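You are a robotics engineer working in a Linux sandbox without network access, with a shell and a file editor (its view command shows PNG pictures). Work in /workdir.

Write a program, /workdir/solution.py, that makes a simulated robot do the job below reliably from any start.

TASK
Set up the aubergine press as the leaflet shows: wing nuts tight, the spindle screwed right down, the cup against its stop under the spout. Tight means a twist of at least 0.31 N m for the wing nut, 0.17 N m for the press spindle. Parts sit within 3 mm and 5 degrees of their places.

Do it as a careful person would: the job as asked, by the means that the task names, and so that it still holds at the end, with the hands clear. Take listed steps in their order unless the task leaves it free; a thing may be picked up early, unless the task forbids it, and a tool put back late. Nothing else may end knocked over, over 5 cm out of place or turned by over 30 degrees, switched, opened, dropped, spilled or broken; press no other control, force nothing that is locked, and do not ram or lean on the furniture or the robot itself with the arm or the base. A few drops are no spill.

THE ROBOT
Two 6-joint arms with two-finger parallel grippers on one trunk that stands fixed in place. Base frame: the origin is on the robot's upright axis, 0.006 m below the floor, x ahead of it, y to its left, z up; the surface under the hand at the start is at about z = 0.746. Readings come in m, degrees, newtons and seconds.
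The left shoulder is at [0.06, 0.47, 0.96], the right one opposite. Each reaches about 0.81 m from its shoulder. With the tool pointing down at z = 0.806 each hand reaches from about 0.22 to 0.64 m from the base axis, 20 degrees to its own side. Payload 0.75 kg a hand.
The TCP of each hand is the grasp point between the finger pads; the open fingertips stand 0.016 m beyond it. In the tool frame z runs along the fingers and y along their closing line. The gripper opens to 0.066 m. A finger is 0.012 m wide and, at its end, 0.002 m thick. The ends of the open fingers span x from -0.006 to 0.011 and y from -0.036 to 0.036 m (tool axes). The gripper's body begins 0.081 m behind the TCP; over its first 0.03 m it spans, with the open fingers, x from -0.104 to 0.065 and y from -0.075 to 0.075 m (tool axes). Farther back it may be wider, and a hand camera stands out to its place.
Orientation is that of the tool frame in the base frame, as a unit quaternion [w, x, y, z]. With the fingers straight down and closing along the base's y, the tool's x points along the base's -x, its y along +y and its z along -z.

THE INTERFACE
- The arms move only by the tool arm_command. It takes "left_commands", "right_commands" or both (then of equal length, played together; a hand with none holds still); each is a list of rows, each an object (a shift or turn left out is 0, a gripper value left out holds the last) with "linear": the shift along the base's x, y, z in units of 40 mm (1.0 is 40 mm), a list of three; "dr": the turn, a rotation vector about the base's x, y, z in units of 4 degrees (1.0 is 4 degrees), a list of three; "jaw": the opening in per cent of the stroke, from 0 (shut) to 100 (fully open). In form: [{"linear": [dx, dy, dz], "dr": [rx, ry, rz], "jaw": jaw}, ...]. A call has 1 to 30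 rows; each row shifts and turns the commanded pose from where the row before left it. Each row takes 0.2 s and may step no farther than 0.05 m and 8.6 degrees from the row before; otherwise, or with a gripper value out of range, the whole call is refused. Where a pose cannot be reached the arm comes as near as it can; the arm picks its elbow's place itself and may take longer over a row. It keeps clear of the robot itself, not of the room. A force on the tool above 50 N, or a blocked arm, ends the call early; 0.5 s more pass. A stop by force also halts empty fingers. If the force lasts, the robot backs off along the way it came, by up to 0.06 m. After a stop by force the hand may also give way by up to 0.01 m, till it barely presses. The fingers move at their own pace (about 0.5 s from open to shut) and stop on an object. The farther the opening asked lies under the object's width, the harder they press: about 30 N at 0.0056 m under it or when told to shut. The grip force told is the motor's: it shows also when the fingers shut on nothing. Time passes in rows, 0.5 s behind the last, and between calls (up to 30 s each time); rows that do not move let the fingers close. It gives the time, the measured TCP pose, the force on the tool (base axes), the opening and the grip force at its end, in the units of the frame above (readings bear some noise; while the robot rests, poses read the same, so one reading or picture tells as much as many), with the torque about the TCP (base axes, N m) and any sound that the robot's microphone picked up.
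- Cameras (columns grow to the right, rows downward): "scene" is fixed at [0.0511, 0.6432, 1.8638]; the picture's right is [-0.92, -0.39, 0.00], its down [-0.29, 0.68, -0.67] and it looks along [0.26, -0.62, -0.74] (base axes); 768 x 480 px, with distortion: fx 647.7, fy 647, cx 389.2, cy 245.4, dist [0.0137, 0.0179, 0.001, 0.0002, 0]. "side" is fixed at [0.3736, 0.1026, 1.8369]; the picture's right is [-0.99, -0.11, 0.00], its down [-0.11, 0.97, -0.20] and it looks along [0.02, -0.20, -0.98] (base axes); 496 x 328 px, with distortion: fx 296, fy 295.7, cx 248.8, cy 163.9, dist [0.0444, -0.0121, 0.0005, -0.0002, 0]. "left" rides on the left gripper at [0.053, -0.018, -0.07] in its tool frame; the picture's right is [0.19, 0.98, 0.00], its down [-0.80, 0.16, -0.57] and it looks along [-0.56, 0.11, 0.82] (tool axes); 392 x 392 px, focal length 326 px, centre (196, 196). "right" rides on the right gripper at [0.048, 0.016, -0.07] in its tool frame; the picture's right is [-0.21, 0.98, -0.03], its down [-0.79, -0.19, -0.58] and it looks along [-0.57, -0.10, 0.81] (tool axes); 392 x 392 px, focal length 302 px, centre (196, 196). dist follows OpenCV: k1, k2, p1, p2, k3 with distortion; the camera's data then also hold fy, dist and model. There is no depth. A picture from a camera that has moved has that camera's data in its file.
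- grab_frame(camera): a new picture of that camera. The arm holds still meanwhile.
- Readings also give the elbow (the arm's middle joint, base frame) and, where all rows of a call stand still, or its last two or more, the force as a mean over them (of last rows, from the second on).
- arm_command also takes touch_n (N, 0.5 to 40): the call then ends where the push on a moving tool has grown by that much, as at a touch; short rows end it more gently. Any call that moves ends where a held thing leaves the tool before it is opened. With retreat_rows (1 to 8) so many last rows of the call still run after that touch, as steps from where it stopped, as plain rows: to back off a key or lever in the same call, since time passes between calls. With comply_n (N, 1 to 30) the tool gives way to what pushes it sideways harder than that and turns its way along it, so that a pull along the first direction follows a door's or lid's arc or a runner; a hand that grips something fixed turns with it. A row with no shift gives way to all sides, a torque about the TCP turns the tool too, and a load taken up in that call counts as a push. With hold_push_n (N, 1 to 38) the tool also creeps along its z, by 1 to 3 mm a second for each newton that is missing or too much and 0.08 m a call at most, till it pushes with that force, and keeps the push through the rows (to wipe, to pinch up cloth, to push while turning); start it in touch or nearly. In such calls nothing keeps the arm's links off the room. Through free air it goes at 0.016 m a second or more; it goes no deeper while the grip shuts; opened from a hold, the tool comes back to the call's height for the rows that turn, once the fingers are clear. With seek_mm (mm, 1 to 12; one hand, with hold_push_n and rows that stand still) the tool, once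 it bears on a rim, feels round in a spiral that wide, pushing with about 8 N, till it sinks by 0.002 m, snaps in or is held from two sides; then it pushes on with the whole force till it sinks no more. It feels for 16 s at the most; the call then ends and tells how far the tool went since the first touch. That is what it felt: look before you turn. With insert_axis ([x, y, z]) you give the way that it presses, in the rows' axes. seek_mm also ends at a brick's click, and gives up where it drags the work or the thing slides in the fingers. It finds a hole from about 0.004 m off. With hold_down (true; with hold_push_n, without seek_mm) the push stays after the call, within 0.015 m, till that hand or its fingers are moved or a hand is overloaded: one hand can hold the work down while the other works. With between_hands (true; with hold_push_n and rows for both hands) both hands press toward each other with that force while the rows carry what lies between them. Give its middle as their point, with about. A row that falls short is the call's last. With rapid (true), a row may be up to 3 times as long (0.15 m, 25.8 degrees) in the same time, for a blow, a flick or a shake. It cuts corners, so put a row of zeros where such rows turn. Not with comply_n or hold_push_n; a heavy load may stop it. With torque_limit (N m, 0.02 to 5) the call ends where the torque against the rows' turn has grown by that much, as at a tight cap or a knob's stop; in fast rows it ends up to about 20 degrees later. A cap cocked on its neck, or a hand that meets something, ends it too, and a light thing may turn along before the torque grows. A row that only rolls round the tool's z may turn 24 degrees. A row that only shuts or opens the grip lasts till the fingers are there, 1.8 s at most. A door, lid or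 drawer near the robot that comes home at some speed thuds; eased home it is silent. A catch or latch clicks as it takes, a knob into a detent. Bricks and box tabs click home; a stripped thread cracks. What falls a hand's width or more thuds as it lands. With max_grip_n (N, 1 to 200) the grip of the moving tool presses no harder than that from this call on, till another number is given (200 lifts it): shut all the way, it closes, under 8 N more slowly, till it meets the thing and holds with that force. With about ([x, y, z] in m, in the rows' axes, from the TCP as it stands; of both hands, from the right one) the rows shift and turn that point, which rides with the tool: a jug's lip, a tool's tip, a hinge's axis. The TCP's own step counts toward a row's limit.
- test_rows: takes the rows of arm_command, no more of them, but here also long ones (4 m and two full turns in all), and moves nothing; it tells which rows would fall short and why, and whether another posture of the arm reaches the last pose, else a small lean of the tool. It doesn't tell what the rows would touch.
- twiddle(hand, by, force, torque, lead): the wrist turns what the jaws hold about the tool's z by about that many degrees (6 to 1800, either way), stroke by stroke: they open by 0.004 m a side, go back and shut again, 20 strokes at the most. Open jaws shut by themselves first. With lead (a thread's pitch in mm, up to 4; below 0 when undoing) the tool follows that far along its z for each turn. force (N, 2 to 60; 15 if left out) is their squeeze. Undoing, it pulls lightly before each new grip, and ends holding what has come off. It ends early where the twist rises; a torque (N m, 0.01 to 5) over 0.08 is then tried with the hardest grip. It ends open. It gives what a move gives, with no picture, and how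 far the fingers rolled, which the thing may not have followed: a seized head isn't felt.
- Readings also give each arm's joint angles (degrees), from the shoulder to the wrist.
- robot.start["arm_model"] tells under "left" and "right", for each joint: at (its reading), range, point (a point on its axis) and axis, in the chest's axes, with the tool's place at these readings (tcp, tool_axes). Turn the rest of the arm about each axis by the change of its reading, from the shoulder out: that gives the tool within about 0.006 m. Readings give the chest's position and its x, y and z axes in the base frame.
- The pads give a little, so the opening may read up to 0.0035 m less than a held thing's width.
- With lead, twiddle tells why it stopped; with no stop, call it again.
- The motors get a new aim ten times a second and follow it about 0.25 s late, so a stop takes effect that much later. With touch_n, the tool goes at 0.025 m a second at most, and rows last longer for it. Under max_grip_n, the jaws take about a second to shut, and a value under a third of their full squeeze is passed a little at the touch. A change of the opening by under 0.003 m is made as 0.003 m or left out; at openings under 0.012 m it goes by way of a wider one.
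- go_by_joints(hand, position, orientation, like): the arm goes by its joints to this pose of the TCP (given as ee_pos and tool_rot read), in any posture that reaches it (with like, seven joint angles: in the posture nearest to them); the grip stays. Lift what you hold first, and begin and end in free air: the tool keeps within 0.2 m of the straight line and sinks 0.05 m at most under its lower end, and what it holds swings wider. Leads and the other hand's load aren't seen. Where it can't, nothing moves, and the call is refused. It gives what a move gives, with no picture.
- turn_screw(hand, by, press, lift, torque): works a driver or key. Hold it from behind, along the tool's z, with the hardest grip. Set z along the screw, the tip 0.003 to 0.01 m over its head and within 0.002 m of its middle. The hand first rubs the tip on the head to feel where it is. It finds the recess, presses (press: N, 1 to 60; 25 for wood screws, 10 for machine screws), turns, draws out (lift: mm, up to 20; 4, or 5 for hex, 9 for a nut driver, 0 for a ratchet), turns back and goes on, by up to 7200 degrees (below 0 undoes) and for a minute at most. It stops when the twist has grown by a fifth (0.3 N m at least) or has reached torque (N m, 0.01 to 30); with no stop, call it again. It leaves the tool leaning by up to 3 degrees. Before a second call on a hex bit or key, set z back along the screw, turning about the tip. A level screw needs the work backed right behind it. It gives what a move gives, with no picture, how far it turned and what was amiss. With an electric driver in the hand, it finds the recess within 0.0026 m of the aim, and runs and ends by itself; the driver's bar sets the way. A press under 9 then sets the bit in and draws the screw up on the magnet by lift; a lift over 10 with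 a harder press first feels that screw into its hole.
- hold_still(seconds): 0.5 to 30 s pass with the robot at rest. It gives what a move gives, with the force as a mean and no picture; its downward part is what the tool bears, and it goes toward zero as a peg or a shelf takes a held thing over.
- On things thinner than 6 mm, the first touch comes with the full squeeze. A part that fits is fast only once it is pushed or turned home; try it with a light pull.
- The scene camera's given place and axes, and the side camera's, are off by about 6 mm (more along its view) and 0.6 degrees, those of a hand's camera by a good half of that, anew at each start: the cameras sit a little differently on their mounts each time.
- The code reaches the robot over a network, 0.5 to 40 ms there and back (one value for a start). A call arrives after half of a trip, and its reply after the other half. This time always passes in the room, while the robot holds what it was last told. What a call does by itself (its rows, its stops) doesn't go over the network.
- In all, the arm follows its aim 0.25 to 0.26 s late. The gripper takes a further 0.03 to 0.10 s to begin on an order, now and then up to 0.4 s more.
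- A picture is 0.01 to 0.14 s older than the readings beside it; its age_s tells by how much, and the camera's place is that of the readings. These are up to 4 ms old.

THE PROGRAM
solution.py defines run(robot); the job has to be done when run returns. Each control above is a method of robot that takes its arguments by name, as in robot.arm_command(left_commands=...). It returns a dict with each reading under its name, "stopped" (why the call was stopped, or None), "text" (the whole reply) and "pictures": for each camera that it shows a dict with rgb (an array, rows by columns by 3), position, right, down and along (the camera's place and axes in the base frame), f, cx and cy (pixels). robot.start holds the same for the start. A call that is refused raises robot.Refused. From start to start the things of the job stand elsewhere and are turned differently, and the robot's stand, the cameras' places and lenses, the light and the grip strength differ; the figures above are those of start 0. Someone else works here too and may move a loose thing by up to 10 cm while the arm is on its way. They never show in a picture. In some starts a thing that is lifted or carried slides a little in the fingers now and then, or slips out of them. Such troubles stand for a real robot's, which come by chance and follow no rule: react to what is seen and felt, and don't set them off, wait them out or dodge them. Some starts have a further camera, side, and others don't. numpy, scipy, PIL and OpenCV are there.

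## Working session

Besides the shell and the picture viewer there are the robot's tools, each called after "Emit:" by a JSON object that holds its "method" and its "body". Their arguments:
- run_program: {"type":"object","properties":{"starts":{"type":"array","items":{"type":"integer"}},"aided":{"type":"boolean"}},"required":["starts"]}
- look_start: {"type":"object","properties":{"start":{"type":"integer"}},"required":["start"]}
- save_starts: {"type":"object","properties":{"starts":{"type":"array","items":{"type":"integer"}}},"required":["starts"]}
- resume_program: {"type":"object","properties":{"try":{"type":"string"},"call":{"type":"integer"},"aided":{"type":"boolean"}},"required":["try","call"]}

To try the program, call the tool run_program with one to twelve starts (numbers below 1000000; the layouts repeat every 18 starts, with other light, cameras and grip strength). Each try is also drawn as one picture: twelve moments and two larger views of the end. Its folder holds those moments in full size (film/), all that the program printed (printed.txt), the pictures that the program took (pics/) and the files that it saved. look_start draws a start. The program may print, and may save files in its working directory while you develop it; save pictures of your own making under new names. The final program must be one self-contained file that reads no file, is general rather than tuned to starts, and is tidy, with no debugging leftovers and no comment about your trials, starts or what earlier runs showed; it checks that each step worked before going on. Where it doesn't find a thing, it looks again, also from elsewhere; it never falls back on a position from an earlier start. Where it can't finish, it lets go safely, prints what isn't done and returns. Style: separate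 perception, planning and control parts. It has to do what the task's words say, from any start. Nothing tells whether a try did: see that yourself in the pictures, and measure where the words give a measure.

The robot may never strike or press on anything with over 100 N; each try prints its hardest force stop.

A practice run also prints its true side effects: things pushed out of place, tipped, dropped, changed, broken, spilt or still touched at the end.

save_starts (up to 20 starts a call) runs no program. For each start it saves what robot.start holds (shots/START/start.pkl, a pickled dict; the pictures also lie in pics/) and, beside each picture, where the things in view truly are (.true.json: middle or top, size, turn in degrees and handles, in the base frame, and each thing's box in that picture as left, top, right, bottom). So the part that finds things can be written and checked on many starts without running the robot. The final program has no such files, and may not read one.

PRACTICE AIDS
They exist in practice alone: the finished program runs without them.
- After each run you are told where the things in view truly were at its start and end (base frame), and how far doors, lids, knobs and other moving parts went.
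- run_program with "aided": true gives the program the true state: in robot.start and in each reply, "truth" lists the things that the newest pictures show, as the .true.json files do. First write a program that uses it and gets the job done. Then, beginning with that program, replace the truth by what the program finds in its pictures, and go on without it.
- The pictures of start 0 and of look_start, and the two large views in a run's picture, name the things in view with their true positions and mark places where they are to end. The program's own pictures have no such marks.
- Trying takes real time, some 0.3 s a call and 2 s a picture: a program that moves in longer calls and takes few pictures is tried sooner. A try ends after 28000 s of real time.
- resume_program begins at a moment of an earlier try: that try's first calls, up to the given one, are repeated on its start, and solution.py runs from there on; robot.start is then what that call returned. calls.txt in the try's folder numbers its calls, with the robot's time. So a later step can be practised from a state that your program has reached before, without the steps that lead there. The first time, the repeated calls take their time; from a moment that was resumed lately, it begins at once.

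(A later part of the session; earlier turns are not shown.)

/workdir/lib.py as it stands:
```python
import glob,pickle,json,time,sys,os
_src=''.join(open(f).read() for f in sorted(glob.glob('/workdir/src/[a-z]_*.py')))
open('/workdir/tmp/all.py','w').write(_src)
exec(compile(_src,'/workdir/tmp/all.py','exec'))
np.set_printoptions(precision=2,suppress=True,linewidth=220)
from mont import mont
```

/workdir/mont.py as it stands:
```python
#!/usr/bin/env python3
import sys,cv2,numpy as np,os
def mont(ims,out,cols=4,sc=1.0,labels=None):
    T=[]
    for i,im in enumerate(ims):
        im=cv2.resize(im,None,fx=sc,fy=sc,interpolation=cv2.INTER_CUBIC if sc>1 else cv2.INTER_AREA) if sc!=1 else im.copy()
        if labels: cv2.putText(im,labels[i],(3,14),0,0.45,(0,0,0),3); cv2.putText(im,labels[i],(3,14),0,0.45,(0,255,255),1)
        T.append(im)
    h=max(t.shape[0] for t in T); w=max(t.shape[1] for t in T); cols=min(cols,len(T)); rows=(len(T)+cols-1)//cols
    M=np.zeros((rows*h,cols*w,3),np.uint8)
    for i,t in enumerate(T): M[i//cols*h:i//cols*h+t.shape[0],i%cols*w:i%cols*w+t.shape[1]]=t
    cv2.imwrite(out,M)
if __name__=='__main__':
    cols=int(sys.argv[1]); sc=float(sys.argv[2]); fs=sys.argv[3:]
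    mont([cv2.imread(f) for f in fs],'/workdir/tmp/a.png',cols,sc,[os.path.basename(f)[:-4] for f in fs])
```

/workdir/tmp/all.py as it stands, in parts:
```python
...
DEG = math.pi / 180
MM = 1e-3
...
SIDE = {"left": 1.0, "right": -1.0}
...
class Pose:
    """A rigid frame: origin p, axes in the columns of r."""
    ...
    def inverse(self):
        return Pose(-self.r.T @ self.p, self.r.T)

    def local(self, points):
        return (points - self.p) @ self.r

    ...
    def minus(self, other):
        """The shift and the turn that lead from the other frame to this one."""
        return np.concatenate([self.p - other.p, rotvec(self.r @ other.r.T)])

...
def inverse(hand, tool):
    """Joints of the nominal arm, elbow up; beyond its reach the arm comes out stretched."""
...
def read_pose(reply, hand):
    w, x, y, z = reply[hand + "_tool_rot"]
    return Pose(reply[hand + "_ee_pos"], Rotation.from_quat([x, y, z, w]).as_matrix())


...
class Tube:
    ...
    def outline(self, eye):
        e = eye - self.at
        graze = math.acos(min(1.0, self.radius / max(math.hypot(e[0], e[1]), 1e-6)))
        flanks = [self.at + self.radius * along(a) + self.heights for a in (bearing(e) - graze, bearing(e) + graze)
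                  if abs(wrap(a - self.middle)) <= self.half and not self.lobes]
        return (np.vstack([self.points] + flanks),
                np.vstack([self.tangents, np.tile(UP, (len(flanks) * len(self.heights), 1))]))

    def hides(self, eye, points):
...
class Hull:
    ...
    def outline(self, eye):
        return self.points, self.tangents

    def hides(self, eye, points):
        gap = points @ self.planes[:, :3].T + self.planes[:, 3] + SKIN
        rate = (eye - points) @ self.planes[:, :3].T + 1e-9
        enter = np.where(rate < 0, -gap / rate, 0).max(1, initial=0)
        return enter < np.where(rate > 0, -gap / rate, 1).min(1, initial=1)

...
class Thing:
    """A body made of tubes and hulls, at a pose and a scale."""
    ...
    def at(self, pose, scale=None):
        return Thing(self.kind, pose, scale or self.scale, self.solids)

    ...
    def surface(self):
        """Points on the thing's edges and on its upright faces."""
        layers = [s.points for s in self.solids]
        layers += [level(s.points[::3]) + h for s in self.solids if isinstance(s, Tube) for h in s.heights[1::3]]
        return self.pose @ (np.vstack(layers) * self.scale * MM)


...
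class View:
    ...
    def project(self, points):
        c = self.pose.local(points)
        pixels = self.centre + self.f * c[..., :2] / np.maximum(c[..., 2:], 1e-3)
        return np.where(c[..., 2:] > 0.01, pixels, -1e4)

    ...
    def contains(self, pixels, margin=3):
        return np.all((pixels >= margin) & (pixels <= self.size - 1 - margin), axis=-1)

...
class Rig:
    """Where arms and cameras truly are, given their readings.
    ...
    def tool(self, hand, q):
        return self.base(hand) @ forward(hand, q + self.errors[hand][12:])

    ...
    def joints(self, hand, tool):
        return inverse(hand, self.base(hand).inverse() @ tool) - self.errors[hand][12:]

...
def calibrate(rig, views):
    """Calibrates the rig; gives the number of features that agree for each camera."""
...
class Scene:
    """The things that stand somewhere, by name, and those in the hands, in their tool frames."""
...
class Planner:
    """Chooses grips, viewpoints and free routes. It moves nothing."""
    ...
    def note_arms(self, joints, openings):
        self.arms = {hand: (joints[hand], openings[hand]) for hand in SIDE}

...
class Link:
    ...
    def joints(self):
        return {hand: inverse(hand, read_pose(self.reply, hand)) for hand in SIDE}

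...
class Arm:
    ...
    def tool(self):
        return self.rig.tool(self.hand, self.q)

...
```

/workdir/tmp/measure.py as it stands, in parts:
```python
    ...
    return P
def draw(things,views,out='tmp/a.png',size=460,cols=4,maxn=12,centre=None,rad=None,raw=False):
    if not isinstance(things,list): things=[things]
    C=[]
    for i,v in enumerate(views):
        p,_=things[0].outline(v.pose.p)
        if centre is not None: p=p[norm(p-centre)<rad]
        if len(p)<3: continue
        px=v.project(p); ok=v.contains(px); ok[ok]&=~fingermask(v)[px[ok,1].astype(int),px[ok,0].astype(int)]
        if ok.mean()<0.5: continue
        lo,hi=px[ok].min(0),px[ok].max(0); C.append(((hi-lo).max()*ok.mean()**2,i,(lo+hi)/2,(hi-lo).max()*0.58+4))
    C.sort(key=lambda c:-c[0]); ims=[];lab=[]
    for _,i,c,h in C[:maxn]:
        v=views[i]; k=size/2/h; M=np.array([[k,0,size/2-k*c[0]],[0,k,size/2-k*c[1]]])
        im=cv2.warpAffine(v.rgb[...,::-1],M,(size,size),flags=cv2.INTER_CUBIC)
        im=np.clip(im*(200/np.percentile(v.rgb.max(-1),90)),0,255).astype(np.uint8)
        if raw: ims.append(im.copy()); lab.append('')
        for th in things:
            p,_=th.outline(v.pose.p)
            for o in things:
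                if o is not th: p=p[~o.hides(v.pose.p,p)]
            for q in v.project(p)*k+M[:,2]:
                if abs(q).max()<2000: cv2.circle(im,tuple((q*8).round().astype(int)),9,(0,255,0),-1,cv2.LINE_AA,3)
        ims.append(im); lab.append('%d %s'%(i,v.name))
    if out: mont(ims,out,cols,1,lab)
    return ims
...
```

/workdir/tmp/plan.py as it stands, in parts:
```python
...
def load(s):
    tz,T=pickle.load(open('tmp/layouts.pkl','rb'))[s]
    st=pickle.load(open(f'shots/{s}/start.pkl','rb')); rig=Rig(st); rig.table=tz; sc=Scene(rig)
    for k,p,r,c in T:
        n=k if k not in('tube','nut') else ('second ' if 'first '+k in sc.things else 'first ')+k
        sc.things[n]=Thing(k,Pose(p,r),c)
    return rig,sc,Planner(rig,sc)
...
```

Emit:
{"method": "run_program", "body": {"starts": [0,3], "aided": true}}

```text
start 0: the program ran to its end; ended at 395 s after 187 calls; force stops 0; side effects: none; picture: runs/007_start0/film.png
truly, at the start (base frame, m): press basket middle [0.42, 0.106, 0.787], turned -104.0 degrees; wooden plunger middle [0.544, 0.041, 0.769], turned -104.0 degrees; spacer tube middle [0.493, -0.374, 0.858], turned -11.0 degrees; spacer tube middle [0.516, -0.437, 0.858], turned 5.0 degrees; crossbar middle [0.285, -0.41, 0.756], turned -109.0 degrees; drip cup middle [0.663, 0.167, 0.767], turned -133.0 degrees; wing nut middle [0.497, 0.165, 0.758], turned -104.0 degrees; wing nut middle [0.646, 0.079, 0.758], turned -132.0 degrees; press spindle middle [0.585, -0.49, 0.8], turned -133.0 degrees
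truly, at the end (base frame, m): press basket middle [0.42, 0.106, 0.787], turned -104.0 degrees; wooden plunger middle [0.556, 0.097, 0.769], turned -106.0 degrees; spacer tube middle [0.493, -0.374, 0.858], turned -11.0 degrees; spacer tube middle [0.619, -0.382, 0.773], turned 98.0 degrees; crossbar middle [0.285, -0.41, 0.756], turned -109.0 degrees; drip cup middle [0.663, 0.167, 0.767], turned -133.0 degrees; wing nut middle [0.497, 0.165, 0.758], turned -104.0 degrees; wing nut middle [0.646, 0.079, 0.758], turned -132.0 degrees; press spindle middle [0.584, -0.49, 0.8], turned -133.0 degrees; peg block middle [0.542, -0.447, 0.774], turned -46.0 degrees
0
[170]    nudge step [ 0.    0.56  0.    0.67 -0.24 -1.18] got [-0.14  0.76 -0.01  2.14 -0.38 -2.51] miss [-0.35 -0.76  0.8 ] 2.0 push 0.0
[171]    nudge step [ 0.    0.39  0.   -0.54  0.25  0.34] got [-0.03  0.53  0.01  0.14  0.46 -0.19] miss [ 0.62 -0.39  1.22] 3.0 push 0.0
[172]    nudge step [ 0.    0.01  0.   -0.46 -0.22  0.3 ] got [-0.09  0.17  0.06 -0.06 -0.06 -0.04] miss [0.41 0.4  1.59] 3.2 push 0.0
[173]    nudge step [ 0.    0.02  0.    0.21 -0.25 -0.3 ] got [-0.06  0.26 -0.04  0.94 -0.21 -0.97] miss [-0.2  -0.47  1.18] 3.2 push 0.0
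[174]    nudge step [ 0.   -0.06  0.   -0.33  0.    0.23] got [ 0.06  0.1  -0.01 -0.08 -0.1   0.11] miss [-0.39 -0.9   0.49] 3.2 push 0.0
[175]    nudge step [ 0.   -0.12  0.   -0.64  0.19  0.53] got [-0.02  0.63 -0.05  0.13  0.53 -0.18] miss [ 0.59 -0.6   5.72] 4.3 push 0.5
[175] left -9.85529878630964 [-6.1, -2.4, 0.1]
[175] goal [ 15.57  -4.89 107.29   5.25  47.37  -1.7 ]
[176] arrived [-0.37  1.29 -0.37] [-0.06 -0.11  0.21]
[177]    nudge step [0.18 0.   0.   0.   0.   0.  ] got [ 0.13  0.01  0.03 -0.08 -0.05  0.16] miss [-0.18  0.57 -0.19] 0.2 push 0.0
[178]    nudge step [ 0.08  0.    0.    0.    0.   -0.16] got [ 0.07  0.04 -0.05  0.14  0.01 -0.12] miss [-0.17 -0.33 -0.25] 0.2 push 0.0
[178] settled [-0.17 -0.33 -0.25] [-0.14 -0.11  0.07] [-0.03 -0.33 -0.01 -0.14  0.11  0.17]
[179]    nudge step [0.   0.46 0.   0.   0.26 0.  ] got [-0.03  0.58  0.05  0.04  0.23 -0.14] miss [ 0.03 -0.15  1.01] 0.9 push 0.0
[180]    nudge step [0.   0.45 0.   0.   0.   0.  ] got [-0.03  0.73 -0.01  0.16 -0.02 -0.12] miss [-0.73 -0.54  1.34] 1.6 push 0.0
[181]    nudge step [0.   0.4  0.   0.   0.38 0.  ] got [ 0.01  0.5   0.07 -0.18  0.28  0.12] miss [-0.16  0.05  0.66] 2.5 push 0.0
[182]    nudge step [0.   0.43 0.   0.   0.   0.  ] got [-0.01  0.58 -0.16  0.11  0.27 -0.05] miss [-0.46 -0.29 -0.27] 3.2 push 0.0
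[183]    nudge step [0.   0.09 0.   0.   0.   0.  ] got [ 0.    0.4   0.08 -0.02  0.12 -0.1 ] miss [-0.06 -0.14  2.19] 3.8 push 0.0
[184]    nudge step [ 0.   -0.07  0.    0.    0.    0.  ] got [-0.    0.2  -0.07  0.03  0.12 -0.  ] miss [-0.16 -0.21  1.21] 4.0 push 0.0
[185]    nudge step [ 0.   -0.08  0.    0.    0.    0.  ] got [-0.01  0.07 -0.04  0.02  0.08 -0.02] miss [-0.16 -0.19  0.41] 4.1 push 0.0
[186]    nudge step [ 0.   -0.08  0.    0.    0.    0.  ] got [ 0.06  0.68 -0.04 -0.2   0.2   0.18] miss [-0.19 -0.13  5.16] 5.0 push 0.5
[186] left -8.966354661148145 [-8.5, -2.3, -1.4]
[187] real time 358 s, cpu 53 s

start 3: the program ran to its end; ended at 428 s after 215 calls; force stops 0; side effects: none; picture: runs/007_start3/film.png
truly, at the start (base frame, m): press basket middle [0.425, 0.126, 0.773], turned -99.0 degrees; wooden plunger middle [0.556, 0.109, 0.756], turned -90.0 degrees; spacer tube middle [0.541, -0.276, 0.844], turned 108.0 degrees; spacer tube middle [0.549, -0.353, 0.844], turned 123.0 degrees; crossbar middle [0.331, -0.251, 0.742], turned -83.0 degrees; drip cup middle [0.682, 0.294, 0.753], turned -100.0 degrees; wing nut middle [0.59, 0.233, 0.744], turned -103.0 degrees; wing nut middle [0.476, 0.308, 0.744], turned -123.0 degrees; press spindle middle [0.558, -0.405, 0.786], turned 75.0 degrees
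truly, at the end (base frame, m): press basket middle [0.425, 0.126, 0.773], turned -99.0 degrees; wooden plunger middle [0.556, 0.109, 0.756], turned -90.0 degrees; spacer tube middle [0.541, -0.276, 0.844], turned 108.0 degrees; spacer tube middle [0.549, -0.353, 0.844], turned 123.0 degrees; crossbar middle [0.331, -0.251, 0.742], turned -83.0 degrees; drip cup middle [0.682, 0.294, 0.753], turned -100.0 degrees; wing nut middle [0.59, 0.233, 0.744], turned -103.0 degrees; wing nut middle [0.476, 0.308, 0.744], turned -123.0 degrees; press spindle middle [0.558, -0.405, 0.786], turned 75.0 degrees
miss [-0.59  0.57 -0.76] 2.6 push 0.0
[198]    nudge step [ 0.    0.05  0.    0.63  0.   -0.6 ] got [0. 0. 0. 0. 0. 0.] miss [-0.59  0.57 -0.76] 2.6 push 0.0
[199]    nudge step [ 0.    0.05  0.    0.63  0.   -0.6 ] got [ 0.04  0.36 -0.14  0.25 -0.05 -0.04] miss [-1.   -0.43  1.31] 2.8 push 0.5
[200]    nudge step [ 0.   -0.14  0.    0.    0.36 -0.18] got [-0.04  0.22 -0.    0.4   0.57 -0.51] miss [0.37 0.11 3.24] 3.6 push 0.5
[201]    nudge step [ 0.    0.01  0.    0.   -0.2   0.  ] got [ 0.02  0.27  0.09 -0.2  -0.12  0.18] miss [0.47 0.24 2.68] 3.8 push 0.5
[201] left -7.237105541313071 [-12.7, -6.3, -0.8]
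[201] goal [26.85  7.28 95.13 -1.61 46.49  0.52]
[202] arrived [-0.6   1.15  1.16] [ 0.02  0.1  -0.02]
[203]    nudge step [ 0.15 -0.11  0.    0.    0.    0.18] got [ 0.02 -0.01 -0.02 -0.05  0.03  0.16] miss [-0.6   1.15  0.96] 0.1 push 0.0
[204]    nudge step [ 0.15 -0.09  0.    0.    0.    0.  ] got [ 0.16  0.01 -0.02  0.03  0.01  0.17] miss [-0.01 -0.14  0.96] 0.1 push 0.0
[204] settled [-0.01 -0.14  0.96] [-0.11  0.04  0.09] [-0.04  0.14 -0.04  0.03  0.11  0.14]
[205]    nudge step [0.   0.43 0.   0.   0.   0.  ] got [ 0.07  0.23  0.07  0.21 -0.11 -0.15] miss [ 0.28 -1.24 -1.73] 0.2 push 0.0
[206]    nudge step [-0.14  0.42  0.    0.    0.21 -0.18] got [-0.16  0.32 -0.01  0.07  0.31 -0.4 ] miss [ 0.33  0.14 -0.75] 0.8 push 0.0
[207]    nudge step [0.   0.45 0.   0.   0.   0.16] got [ 0.05  0.3  -0.13 -0.13  0.21  0.26] miss [ 0.24 -0.06 -2.02] 1.1 push 0.0
[208]    nudge step [0.   0.44 0.   0.   0.   0.  ] got [-0.05  0.5  -0.02  0.16  0.23 -0.33] miss [0.47 0.03 0.53] 1.9 push 0.0
[209]    nudge step [0.   0.45 0.   0.   0.   0.21] got [-0.05  0.38 -0.06  0.31  0.11 -0.17] miss [ 0.48 -0.39 -0.96] 2.3 push 0.0
[210]    nudge step [ 0.    0.43  0.   -0.22  0.    0.28] got [-0.08  0.34  0.08 -0.3  -0.09 -0.01] miss [-0.3   0.83 -0.68] 2.6 push 0.0
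[211]    nudge step [0.1  0.05 0.   0.   0.   0.37] got [ 0.14  0.   -0.01 -0.24  0.04  0.26] miss [-0.    0.35 -0.67] 2.6 push 0.0
[212]    nudge step [0.   0.05 0.   0.   0.   0.31] got [0.02 0.25 0.01 0.2  0.03 0.04] miss [ 0.3  -0.26  1.6 ] 2.9 push 0.5
[213]    nudge step [ 0.   -0.03  0.    0.    0.    0.15] got [ 0.01  0.32  0.03  0.09 -0.   -0.  ] miss [ 0.41 -0.56  2.96] 3.3 push 0.5
[214]    nudge step [-0.08 -0.04  0.    0.    0.    0.  ] got [-0.17  0.14  0.03  0.21  0.05 -0.39] miss [0.23 0.32 1.47] 3.5 push 0.5
[214] left -6.0301868559223815 [-6.3, -2.0, 2.0]
[215] real time 370 s, cpu 54 s
```

```bash
cd /workdir && grep -v nudge runs/007_start0/printed.txt; echo; grep -v nudge runs/007_start3/printed.txt | head -40; ls runs/007_start0/pics | head -70 | tr '\n' ' '
```

```text
[59] press [ 533.86 -173.16  746.36] -11.2 0.999
[59] leaflet [ 831.33 -256.99  747.51] -21.7 1.002
[59] block [ 542.54 -450.99  745.35] 134.4 0.999
[59] basket [421.62 102.21 746.05] -0.0 0.999
[59] plunger [545.91  37.02 746.81] -0.0 0.999
[59] crossbar [ 286.1  -414.18  746.85] 70.8 0.999
[59] cup [665.37 161.44 744.53] -0.0 0.999
[59] first tube [ 493.72 -378.33  778.06] -0.0 0.999
[59] second tube [ 493.7  -378.33  778.06] -0.0 0.999
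[59] spindle [ 585.01 -494.5   749.73] 15.7 0.999
[59] first nut [647.43  75.22 745.79] 47.6 0.999
[59] second nut [498.61 160.61 746.35] 76.6 0.999
[59] scene [-4.72  1.74 -8.29] [] []
[59] right [-1.45 -2.04  4.8 ] [ 0.63  0.44 -0.29] [-0.33  0.13  1.31  0.03 -0.24 -4.76  0.22  1.29]
[59] left [4.74 1.71 3.86] [ 0.2  -2.49  0.03] [-0.01 -0.59 -0.12  0.55  0.02  0.71 -0.51 -1.51]
[59] side [ 4.55 -2.01 -2.26] [] []
[65] basket [61, 63, 65]
[72] plunger [67, 69, 72]
[78] cup [74, 76, 78]
[86] first nut [80, 82, 84, 86]
[90] second nut [88, 90]
[94] (0, 91, 195) [92, 94]
[98] (-108, 0, 22) [96, 98]
[102] (0, 0, 80) [100, 102]
[102] goal [49.7  47.72 38.78  0.03 43.83  1.13]
[103] arrived [-0.2   0.62  1.79] [ 0.03 -0.2  -0.1 ]
[105] settled [-0.29 -0.27 -0.03] [ 0.03 -0.09 -0.02] [-0.03 -0.04  0.09 -0.06 -0.    0.08]
[109] left -6.9319776243590425 [-13.3, 16.7, -1.7]
[109] goal [45.74 39.84 52.76  0.05 42.76  1.02]
[110] arrived [0.   1.53 1.65] [-0.3  -0.17  0.21]
[112] settled [-0.28  0.35  1.26] [-0.49 -0.42 -0.2 ] [-0.03  0.15 -0.02 -0.03  0.07  0.1 ]
[119] left -6.954816297221278 [-18.2, 19.2, -3.7]
[119] goal [43.66 55.68 11.18 -0.19 83.51  1.35]
[126] crossbar [122, 124, 126]
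[136] spindle [128, 130, 133, 136]
[137] SOUND heard: thud experiment>look>move>travel>follow
[140] first tube [138, 140]
[146] (0, -91, 195) [142, 144, 146]
[150] (-108, 0, 22) [148, 150]
[156] (0, 0, 80) [152, 154, 156]
[156] goal [ 25.11  -1.8  116.72   5.79  14.81  -2.21]
[156] goal [ 18.92  -5.99 120.97   5.71  19.78  -2.14]
[157] arrived [ 1.52 -0.02 -2.37] [ 0.03  0.13 -0.3 ]
[167] settled [ 0.16 -0.36 -0.08] [-0.25  0.04  0.06] [ 0.   -0.35  0.   -0.16  0.13  0.09]
[175] left -9.85529878630964 [-6.1, -2.4, 0.1]
[175] goal [ 15.57  -4.89 107.29   5.25  47.37  -1.7 ]
[176] arrived [-0.37  1.29 -0.37] [-0.06 -0.11  0.21]
[178] settled [-0.17 -0.33 -0.25] [-0.14 -0.11  0.07] [-0.03 -0.33 -0.01 -0.14  0.11  0.17]
[186] left -8.966354661148145 [-8.5, -2.3, -1.4]
[187] real time 358 s, cpu 53 s

[59] press [555.68 -83.27 733.82] -7.7 0.997
[59] leaflet [866.41 -16.42 734.6 ] -5.6 0.985
[59] block [ 556.52 -346.99  732.76] 90.5 0.997
[59] basket [426.8  124.2  733.37] -0.0 0.997
[59] plunger [558.03 106.46 734.23] 0.0 0.997
[59] crossbar [ 331.03 -252.    734.01] 97.0 0.997
[59] cup [682.83 291.77 733.99] -0.0 0.997
[59] first tube [ 547.87 -356.12  765.67] -0.0 0.997
[59] second tube [ 547.87 -356.12  765.67] -0.0 0.997
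[59] spindle [ 556.19 -407.92  737.45] 44.1 0.997
[59] first nut [592.67 230.77 733.02] 77.2 0.997
[59] second nut [592.85 230.72 732.84] 77.9 0.997
[59] scene [ 1.28 -2.32 -9.24] [] []
[59] right [ 0.32  0.1  -0.96] [ 3.75 -1.41  0.59] [ 0.01  0.04 -0.7  -0.37  0.5   1.28  0.93  0.07]
[59] left [1.8  1.51 3.39] [-2.07  3.42 -1.13] [-0.37  0.1  -0.65  0.14 -0.59  3.21 -0.77  0.94]
[59] side [1.31 3.49 1.26] [] []
[66] basket [61, 63, 66]
[72] plunger [68, 70, 72]
[78] cup [74, 76, 78]
[87] first nut [80, 82, 85, 87]
[91] second nut [89, 91]
[95] (0, 91, 195) [93, 95]
[99] (-108, 0, 22) [97, 99]
[103] (0, 0, 80) [101, 103]
[103] goal [44.72 34.4  66.14 -3.98 30.86 -0.39]
[104] arrived [-0.25  1.98 -2.64] [ 0.14 -0.09  0.29]
[105] settled [ 0.03  0.27 -1.44] [-0.06 -0.57 -0.27] [ 0.   -0.03  0.04  0.04 -0.09  0.14]
[110] left -6.218417019589917 [-12.9, 14.4, -3.0]
[110] goal [40.38 29.54 73.85 -4.03 32.98 -0.3 ]
[111] arrived [-0.6   0.79 -0.74] [-0.05 -0.17  0.23]
[122] settled [-0.27  0.3  -0.75] [-0.73 -1.46 -0.06] [-0.01  0.53 -0.55  0.25  0.38 -0.  ]
[138] left -6.189280158945043 [2.2, -0.6, 5.4]
[138] goal [38.13 34.52 53.49 -3.73 63.34 -0.6 ]
[139] arrived [ 0.63 -0.76 -1.94] [ 0.29  0.23 -0.06]
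[141] settled [0.39 0.25 1.41] [ 0.4  -0.04  0.1 ] [-0.03  0.49 -0.53  0.32  0.47 -0.02]
[151] left -11.03811737623117 [-9.3, 8.2, -0.7]
[158] crossbar [154, 156, 158]
[167] spindle [160, 163, 165, 167]
[172] first tube [170, 172]
[178] (0, -91, 195) [174, 176, 178]
000_left.json 000_left.png 000_right.json 000_right.png 000_scene.json 000_scene.png 000_side.json 000_side.png 008_scene.json 008_scene.png 009_side.json 009_side.png 011_left.json 011_left.png 014_left.json 014_left.png 016_left.json 016_left.png 019_left.json 019_left.png 021_left.json 021_left.png 024_left.json 024_left.png 026_left.json 026_left.png 029_left.json 029_left.png 031_left.json 031_left.png 034_left.json 034_left.png 036_left.json 036_left.png 039_left.json 039_left.png 044_right.json 044_right.png 047_right.json 047_right.png 049_right.json 049_right.png 052_right.json 052_right.png 054_right.json 054_right.png 057_right.json 057_right.png 059_right.json 059_right.png 062_right.json 062_right.png 064_right.json 064_right.png 067_right.json 067_right.png 069_right.json 069_right.png 072_right.json 072_right.png 078_left.json 078_left.png 080_left.json 080_left.png 083_left.json 083_left.png 085_left.json 085_left.png 088_left.json 088_left.png 
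```

View /workdir/runs/007_start0/film.png

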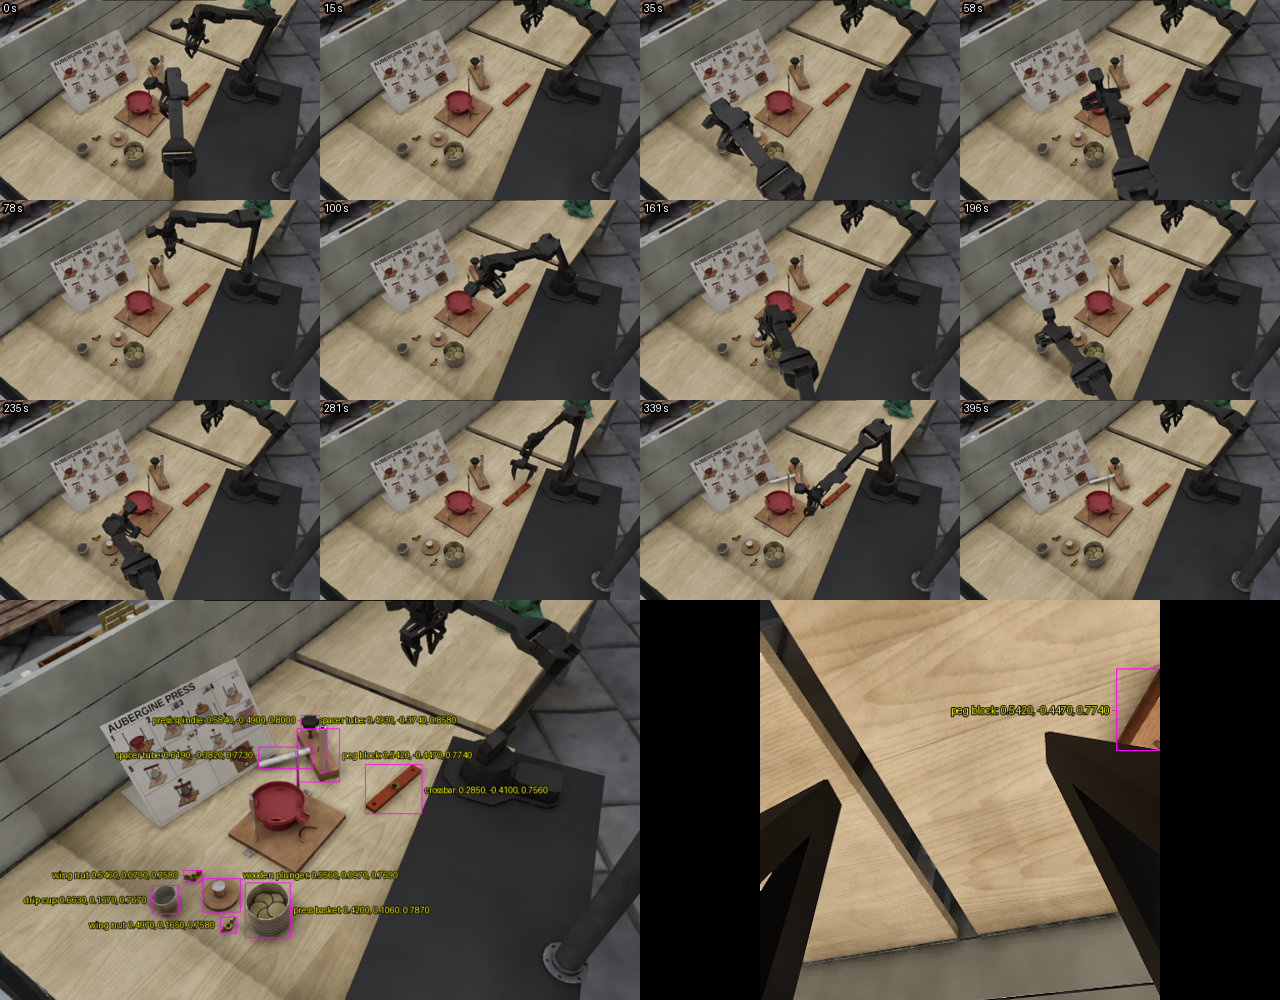

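```bash
cd /workdir && head -20 runs/007_start0/calls.txt; ls runs/007_start0/pics/*.png | wc -l; ls -la runs/007_start0; cat runs/007_start0/pics/011_left.json; python3 -c "
import pickle
L=pickle.load(open('runs/007_start0/log.pkl','rb'))
c=[c for c in L['calls'] if c['name']=='grab_frame'][3]
print(c['reply']); print(len([c for c in L['calls'] if c['name']=='grab_frame']))
print(L['calls'][0]['reply']['text'])
"
```

```text
1 6.6 s arm_command
2 7.9 s arm_command
3 8.7 s go_by_joints
4 14.2 s arm_command
5 14.9 s go_by_joints
6 15.0 s grab_frame
7 15.0 s grab_frame
8 18.1 s arm_command
9 18.2 s grab_frame
10 21.7 s arm_command
11 21.8 s grab_frame
12 24.9 s arm_command
13 24.9 s grab_frame
14 28.3 s arm_command
15 28.3 s grab_frame
16 31.2 s arm_command
17 31.3 s grab_frame
18 34.8 s arm_command
19 34.8 s grab_frame
20 38.6 s arm_command
68
total 2820
drwxr-xr-x  4 agent agent    4096 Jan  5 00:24 .
drwxr-xr-x 13 agent agent    4096 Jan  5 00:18 ..
-rw-r--r--  1 agent agent    4264 Jan  1  1970 calls.txt
drwxr-xr-x  2 agent agent    4096 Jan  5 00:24 film
-rw-r--r--  1 agent agent 1578602 Jan  1  1970 film.png
-rw-r--r--  1 agent agent 1194242 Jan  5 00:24 log.pkl
drwxr-xr-x  2 agent agent    4096 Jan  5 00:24 pics
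-rw-r--r--  1 agent agent    8289 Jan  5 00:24 printed.txt
-rw-r--r--  1 agent agent   72843 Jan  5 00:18 solution.py
{"position": [0.3212, 0.4505, 1.1771], "right": [-0.1752, 0.9813, 0.08], "down": [0.9706, 0.1585, 0.1811], "along": [0.165, 0.1093, -0.9803], "f": 326.5, "cx": 196.0, "cy": 196.0, "age_s": 0.118}{'stopped': None, 'text': 'taken', 'taken': '', 'truth': [{'name': 'press basket', 'centre': [0.42, 0.106, 0.787], 'size': [0.097, 0.097, 0.081], 'yaw': -104.0, 'tilt': 0, 'foot_top_z': [0.746, 0.827]}, {'name': 'wooden plunger', 'centre': [0.544, 0.041, 0.769], 'size': [0.088, 0.088, 0.046], 'yaw': -104.0, 'tilt': 0, 'foot_top_z': [0.746, 0.792]}, {'name': 'spacer tube', 'centre': [0.493, -0.374, 0.858], 'size': [0.02, 0.02, 0.158], 'yaw': -11.0, 'tilt': 0, 'foot_top_z': [0.779, 0.937]}, {'name': 'spacer tube', 'centre': [0.516, -0.437, 0.858], 'size': [0.02, 0.02, 0.158], 'yaw': 5.0, 'tilt': 0, 'foot_top_z': [0.779, 0.937]}, {'name': 'crossbar', 'centre': [0.285, -0.41, 0.756], 'size': [0.219, 0.034, 0.018], 'yaw': -109.0, 'tilt': 0, 'foot_top_z': [0.746, 0.765]}, {'name': 'drip cup', 'centre': [0.663, 0.167, 0.767], 'size': [0.057, 0.055, 0.041], 'yaw': -133.0, 'tilt': 0, 'foot_top_z': [0.746, 0.787]}, {'name': 'wing nut', 'centre': [0.497, 0.165, 0.758], 'size': [0.046, 0.018, 0.023], 'yaw': -104.0, 'tilt': 0, 'foot_top_z': [0.746, 0.769]}, {'name': 'wing nut', 'centre': [0.646, 0.079, 0.758], 'size': [0.046, 0.018, 0.023], 'yaw': -132.0, 'tilt': 0, 'foot_top_z': [0.746, 0.769]}, {'name': 'press spindle', 'centre': [0.585, -0.49, 0.8], 'size': [0.057, 0.049, 0.096], 'yaw': -133.0, 'tilt': 0, 'foot_top_z': [0.751, 0.848]}, {'name': 'peg block', 'centre': [0.542, -0.447, 0.774], 'size': [0.202, 0.061, 0.055], 'yaw': -46.0, 'tilt': 0, 'foot_top_z': [0.746, 0.801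]}], 'pictures': {'left': {'position': array([0.4326, 0.4222, 1.1975]), 'right': array([0.0677, 0.9947, 0.0773]), 'down': array([ 0.8964, -0.0947,  0.433 ]), 'along': array([ 0.438,  0.04 , -0.898]), 'f': 326.5, 'cx': 196.0, 'cy': 196.0, 'age_s': 0.118}}}
64
clock: 6.6
left_ee_pos: [0.3149, 0.5606, 1.0922]
left_tool_rot: [0.0, -0.166, 0.986, 0.003]
left_force: [11.9, 2.5, 7.9]
left_ft_torque: [-0.18, 0.28, -0.01]
left_opening: 0.066
left_gripper_force: 0.1
left_joint angles: [-19.3, -16.5, 0.0, 101.2, -0.3, 95.3, -0.3]
left_elbow: [0.0342, 0.461, 1.2651]
right_ee_pos: [0.2964, -0.2948, 1.1326]
right_tool_rot: [-0.003, -0.001, 1.0, -0.002]
right_force: [4.0, 1.4, 4.3]
right_ft_torque: [-0.07, 0.29, 0.06]
right_opening: 0.066
right_gripper_force: 0.1
right_joint angles: [36.5, -10.6, 0.0, 87.9, 0.0, 103.2, 36.4]
right_elbow: [0.0622, -0.4681, 1.2661]
left joints allow a turn about the tool's z of: [170.0, -170.0]
chest position: [0.0001, -0.0001, 0.96]
chest axes: [[1.0, 0.0, 0.0], [0.0, 1.0, 0.0], [0.0, 0.0, 1.0]]
```

```bash
cd /workdir && cat > rl.py <<'EOF'
"""run-log loader"""
from lib import *
def _tp(t): return Thing(t[0],Pose(t[1],t[2]),t[3])
class Run:
    def __init__(s,d):
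        s.d=d=sorted(glob.glob(f'/workdir/runs/{d}'))[-1]; L=pickle.load(open(d+'/log.pkl','rb'))
        s.calls={c['n']:c for c in L['calls']}; s.fits=L['fits']; s.vi=L['views']; s.last=max(s.calls); s._v={}
        fs=[f for f in sorted(glob.glob(d+'/pics/*.png'),key=lambda f:int(os.path.basename(f).split('_')[0])) if not os.path.basename(f).startswith('000')]
        ns=[n for n,c in s.calls.items() if c['name']=='grab_frame']; s.files=dict(zip(ns[::-1],fs[::-1]))
    def rig(s,n=None):
        st=s.calls[n or s.last]['state']; r=Rig({'pictures':{}}); r.mounts={k:Pose(*m) for k,m in st['mounts'].items()}; r.errors={k:e.copy() for k,e in st['errors'].items()}; r.table=st['table']; return r
    def scene(s,n=None):
        st=s.calls[n or s.last]['state']; sc=Scene(s.rig(n)); sc.things={k:_tp(t) for k,t in st['things'].items()}; sc.held={k:_tp(t) for k,t in st['held'].items()}; return sc
    def reply(s,n):
        while 'left_ee_pos' not in s.calls[n]['reply']: n-=1
        return s.calls[n]['reply']
    def q(s,n,h): return inverse(h,read_pose(s.reply(n),h))
    def planner(s,n):
        sc=s.scene(n); p=Planner(sc.rig,sc); p.note_arms({h:s.q(n,h) for h in SIDE},{h:s.reply(n)[h+'_opening'] for h in SIDE}); return p
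    def view(s,n,rig=None):
        name,j,o=s.vi[n]; pic={**s.calls[n]['reply']['pictures'][name],'rgb':cv2.imread(s.files[n])[...,::-1]}
        v=(rig or s.rig()).view(name,pic,j,o); v.n=n; return v
    def views(s,a=0,b=10**9,rig=None): rig=rig or s.rig(); return [s.view(n,rig) for n in sorted(s.vi) if a<=n<=b]
    def truth(s,n,name=None):
        T=s.calls[n]['reply'].get('truth') or []
        return [t for t in T if name is None or name in t['name']]
    def show(s,ns,cols=4,sc=1.0,out='tmp/a.png'): mont([cv2.imread(s.files[n]) for n in ns if n in s.files],out,cols,sc,[str(n) for n in ns if n in s.files])
def crop(v,things,size=400,centre=None,rad=None,raw=False,dots=True,others=()):
    if centre is None:
        p=things[0].surface(); px=v.project(p); ok=v.contains(px,0); px=px[ok] if ok.any() else v.centre[None]+[[-190,-190],[190,190]]; lo,hi=px.min(0),px.max(0); c=(lo+hi)/2; h=(hi-lo).max()*0.6+6
    else: c=v.project(centre); h=rad*v.f/v.pose.local(centre)[2]
    k=size/2/h; M=np.array([[k,0,size/2-k*c[0]],[0,k,size/2-k*c[1]]])
    im=cv2.warpAffine(v.rgb[...,::-1],M,(size,size),flags=cv2.INTER_CUBIC)
    im=(255*np.clip(im*(0.8/np.percentile(v.rgb.max(-1),90)),0,1)**0.75).astype(np.uint8); out=[im.copy()] if raw else []
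    for th in things if dots else []:
        p,_=th.outline(v.pose.p)
        for o in list(things)+list(others):
            if o is not th and len(p): p=p[~o.hides(v.pose.p,p)]
        for q in v.project(p)*k+M[:,2]:
            if abs(q).max()<2000: cv2.circle(im,tuple((q*8).round().astype(int)),9,(0,255,0) if th is things[0] else (255,0,255),-1,cv2.LINE_AA,3)
    cv2.putText(im,'%s %s'%(getattr(v,'n',''),v.name),(3,14),0,0.45,(0,255,255),1)
    return out+[im]
def showfits(R,ids,size=320,cols=4,raw=False,full=False):
    ims=[]
    for i in ids:
        f=R.fits[i]; rig=R.rig(f['n']); th=_tp(f['thing'])
        for n in f['views']:
            v=R.view(n,rig); t=th.at(rig.tool(f['hand'],v.joints[f['hand']])@th.pose) if f['hand'] else th
            o=crop(v,[t],size,raw=raw,others=[_tp(o) for o in f['others']],**(dict(centre=v.pose@[0,0,1],rad=196/v.f) if full else {})); cv2.putText(o[-1],'#%d q%.2f'%(i,f['quality']),(3,30),0,0.45,(0,255,255),1); ims+=o
    mont(ims,'tmp/a.png',cols)
EOF
python3 -c "
from rl import *
R=Run('007_start0')
last=None
for n in R.calls:
    t=R.truth(n,'plunger')
    if t and t[0]['centre']!=last: last=t[0]['centre']; print(n,last,R.reply(n)['left_ee_pos'],R.reply(n)['clock'])
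R=Run('007_start3'); R.show([61,63,66,68,70,72,74,76,78,80,82,85],4,1.0)
"
```

```text
1 [0.544, 0.041, 0.769] [0.3149, 0.5606, 1.0922] 6.6
83 [0.556, 0.097, 0.769] [0.5977, 0.2667, 0.8071] 206.6
```

View /workdir/tmp/a.png

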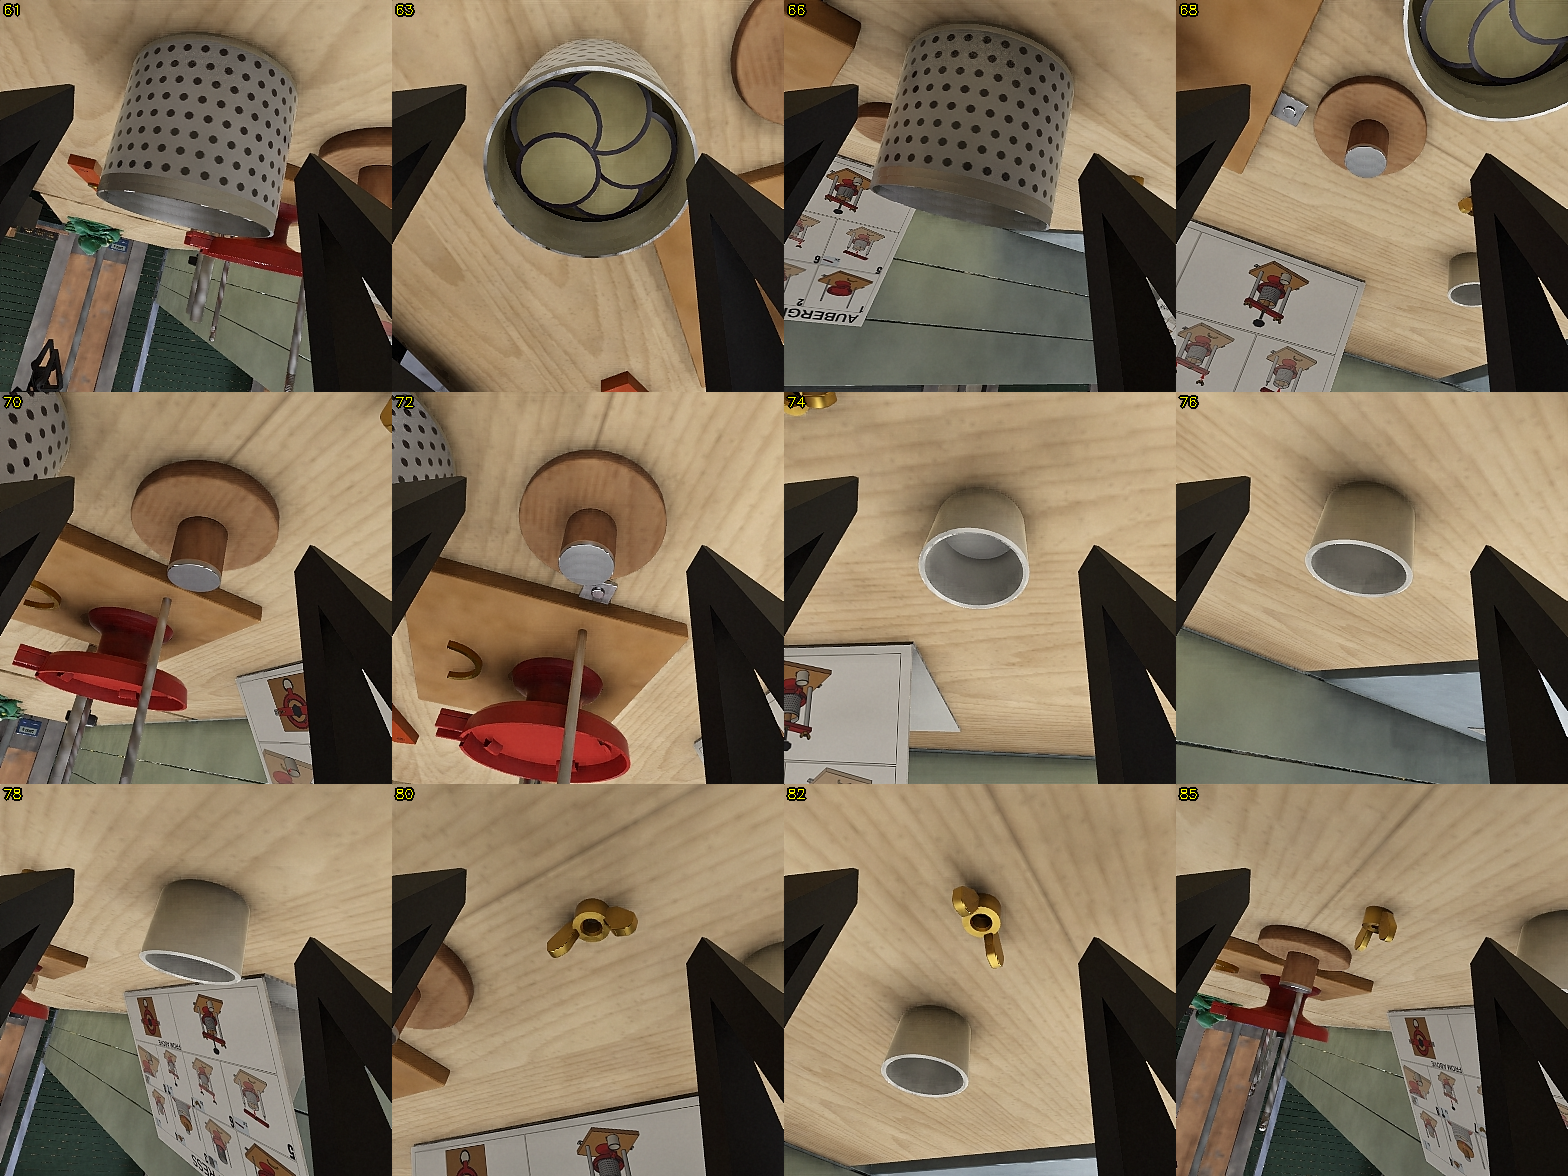

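```bash
cd /workdir && python3 -c "
from rl import *
R=Run('007_start3'); R.show([93,95,97,99,101,103,154,156,158,160,163,165,167,170,174,176],4,1.0)
"
```

```text
(no output)
```

View /workdir/tmp/a.png

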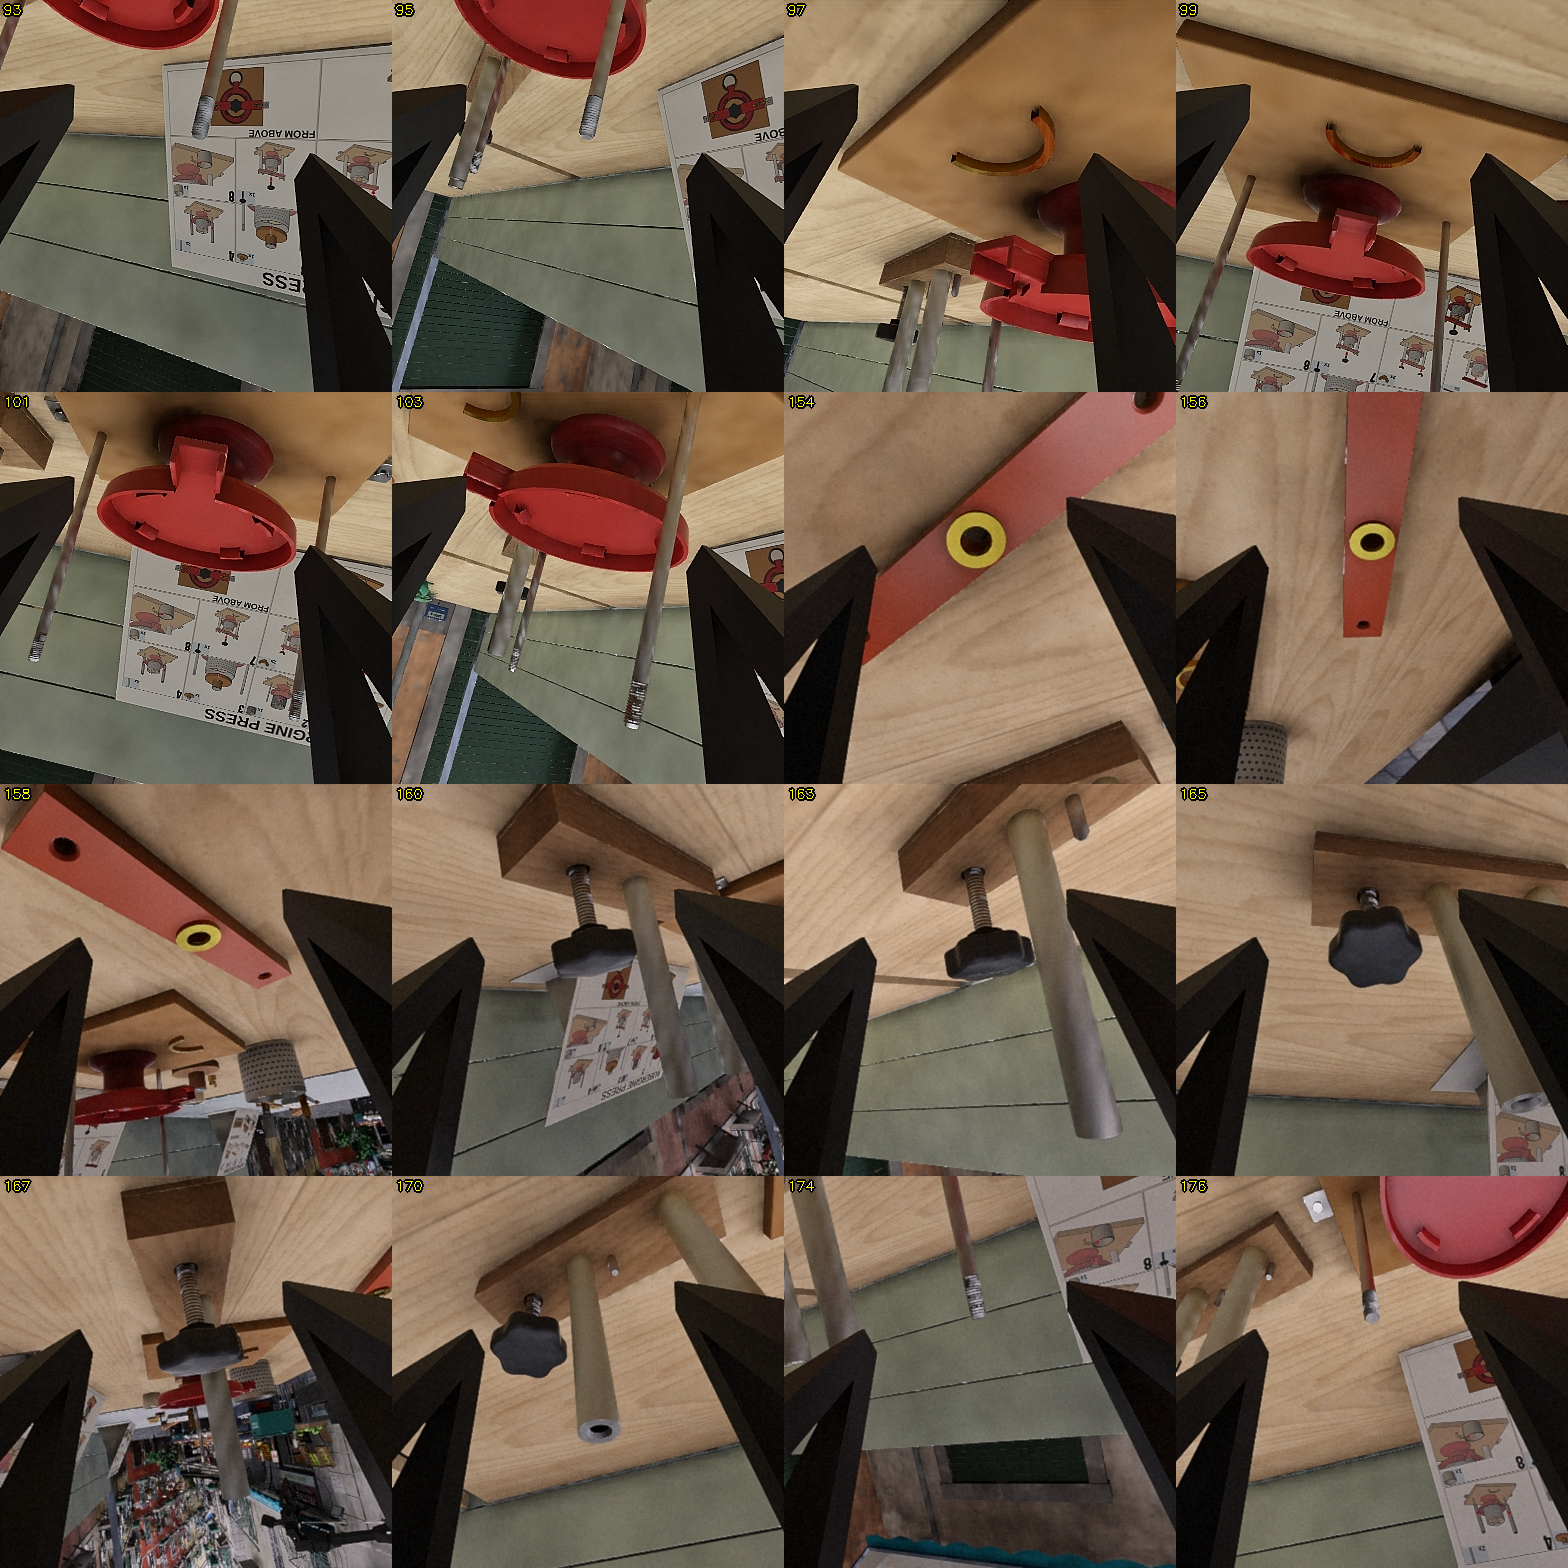

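```bash
cd /workdir && cat > tmp/s1.py <<'EOF'
import sys; sys.path.insert(0,'/workdir')
from rl import *
for s in (3,0):
    R=Run(f'007_start{s}'); rig=R.rig(); V=R.views(rig=rig); old={v.n:v.pose for v in V}
    print(calibrate(rig,V))
    for h in SIDE:
        d=np.array([v.pose.minus(old[v.n]) for v in V if v.name==h and v.n>59]); print(h,'mean',d.mean(0)[:3]/MM,d.mean(0)[3:]/DEG,'sd',d.std(0)[:3]/MM,d.std(0)[3:]/DEG, (rig.errors[h]-R.rig().errors[h])[:3]/MM)
    pickle.dump((rig.errors,rig.table),open(f'tmp/full{s}.pkl','wb'))
EOF
time python3 tmp/s1.py
```

```text
{'scene': 696, 'right': 5619, 'left': 8427, 'side': 327}
left mean [-0.59 -0.16  0.1 ] [0.09 0.01 0.05] sd [0.47 0.2  0.2 ] [0.03 0.03 0.02] [-0.46  0.16  0.34]
right mean [ 0.2   0.51 -0.96] [ 0.01 -0.01 -0.01] sd [0.46 0.27 0.14] [0.06 0.03 0.03] [ 0.36 -0.83  0.67]
{'scene': 671, 'right': 7836, 'left': 9675, 'side': 213}
left mean [-0.82  1.36 -0.13] [-0.03 -0.02  0.02] sd [0.56 0.5  0.42] [0.05 0.04 0.04] [ 0.1  -0.2  -1.31]
right mean [-0.59  0.41  0.04] [0.09 0.07 0.06] sd [0.27 0.24 0.25] [0.03 0.04 0.03] [-0.23  0.22 -0.01]
real	1m13.249s
user	2m22.593s
sys	0m0.902s
```

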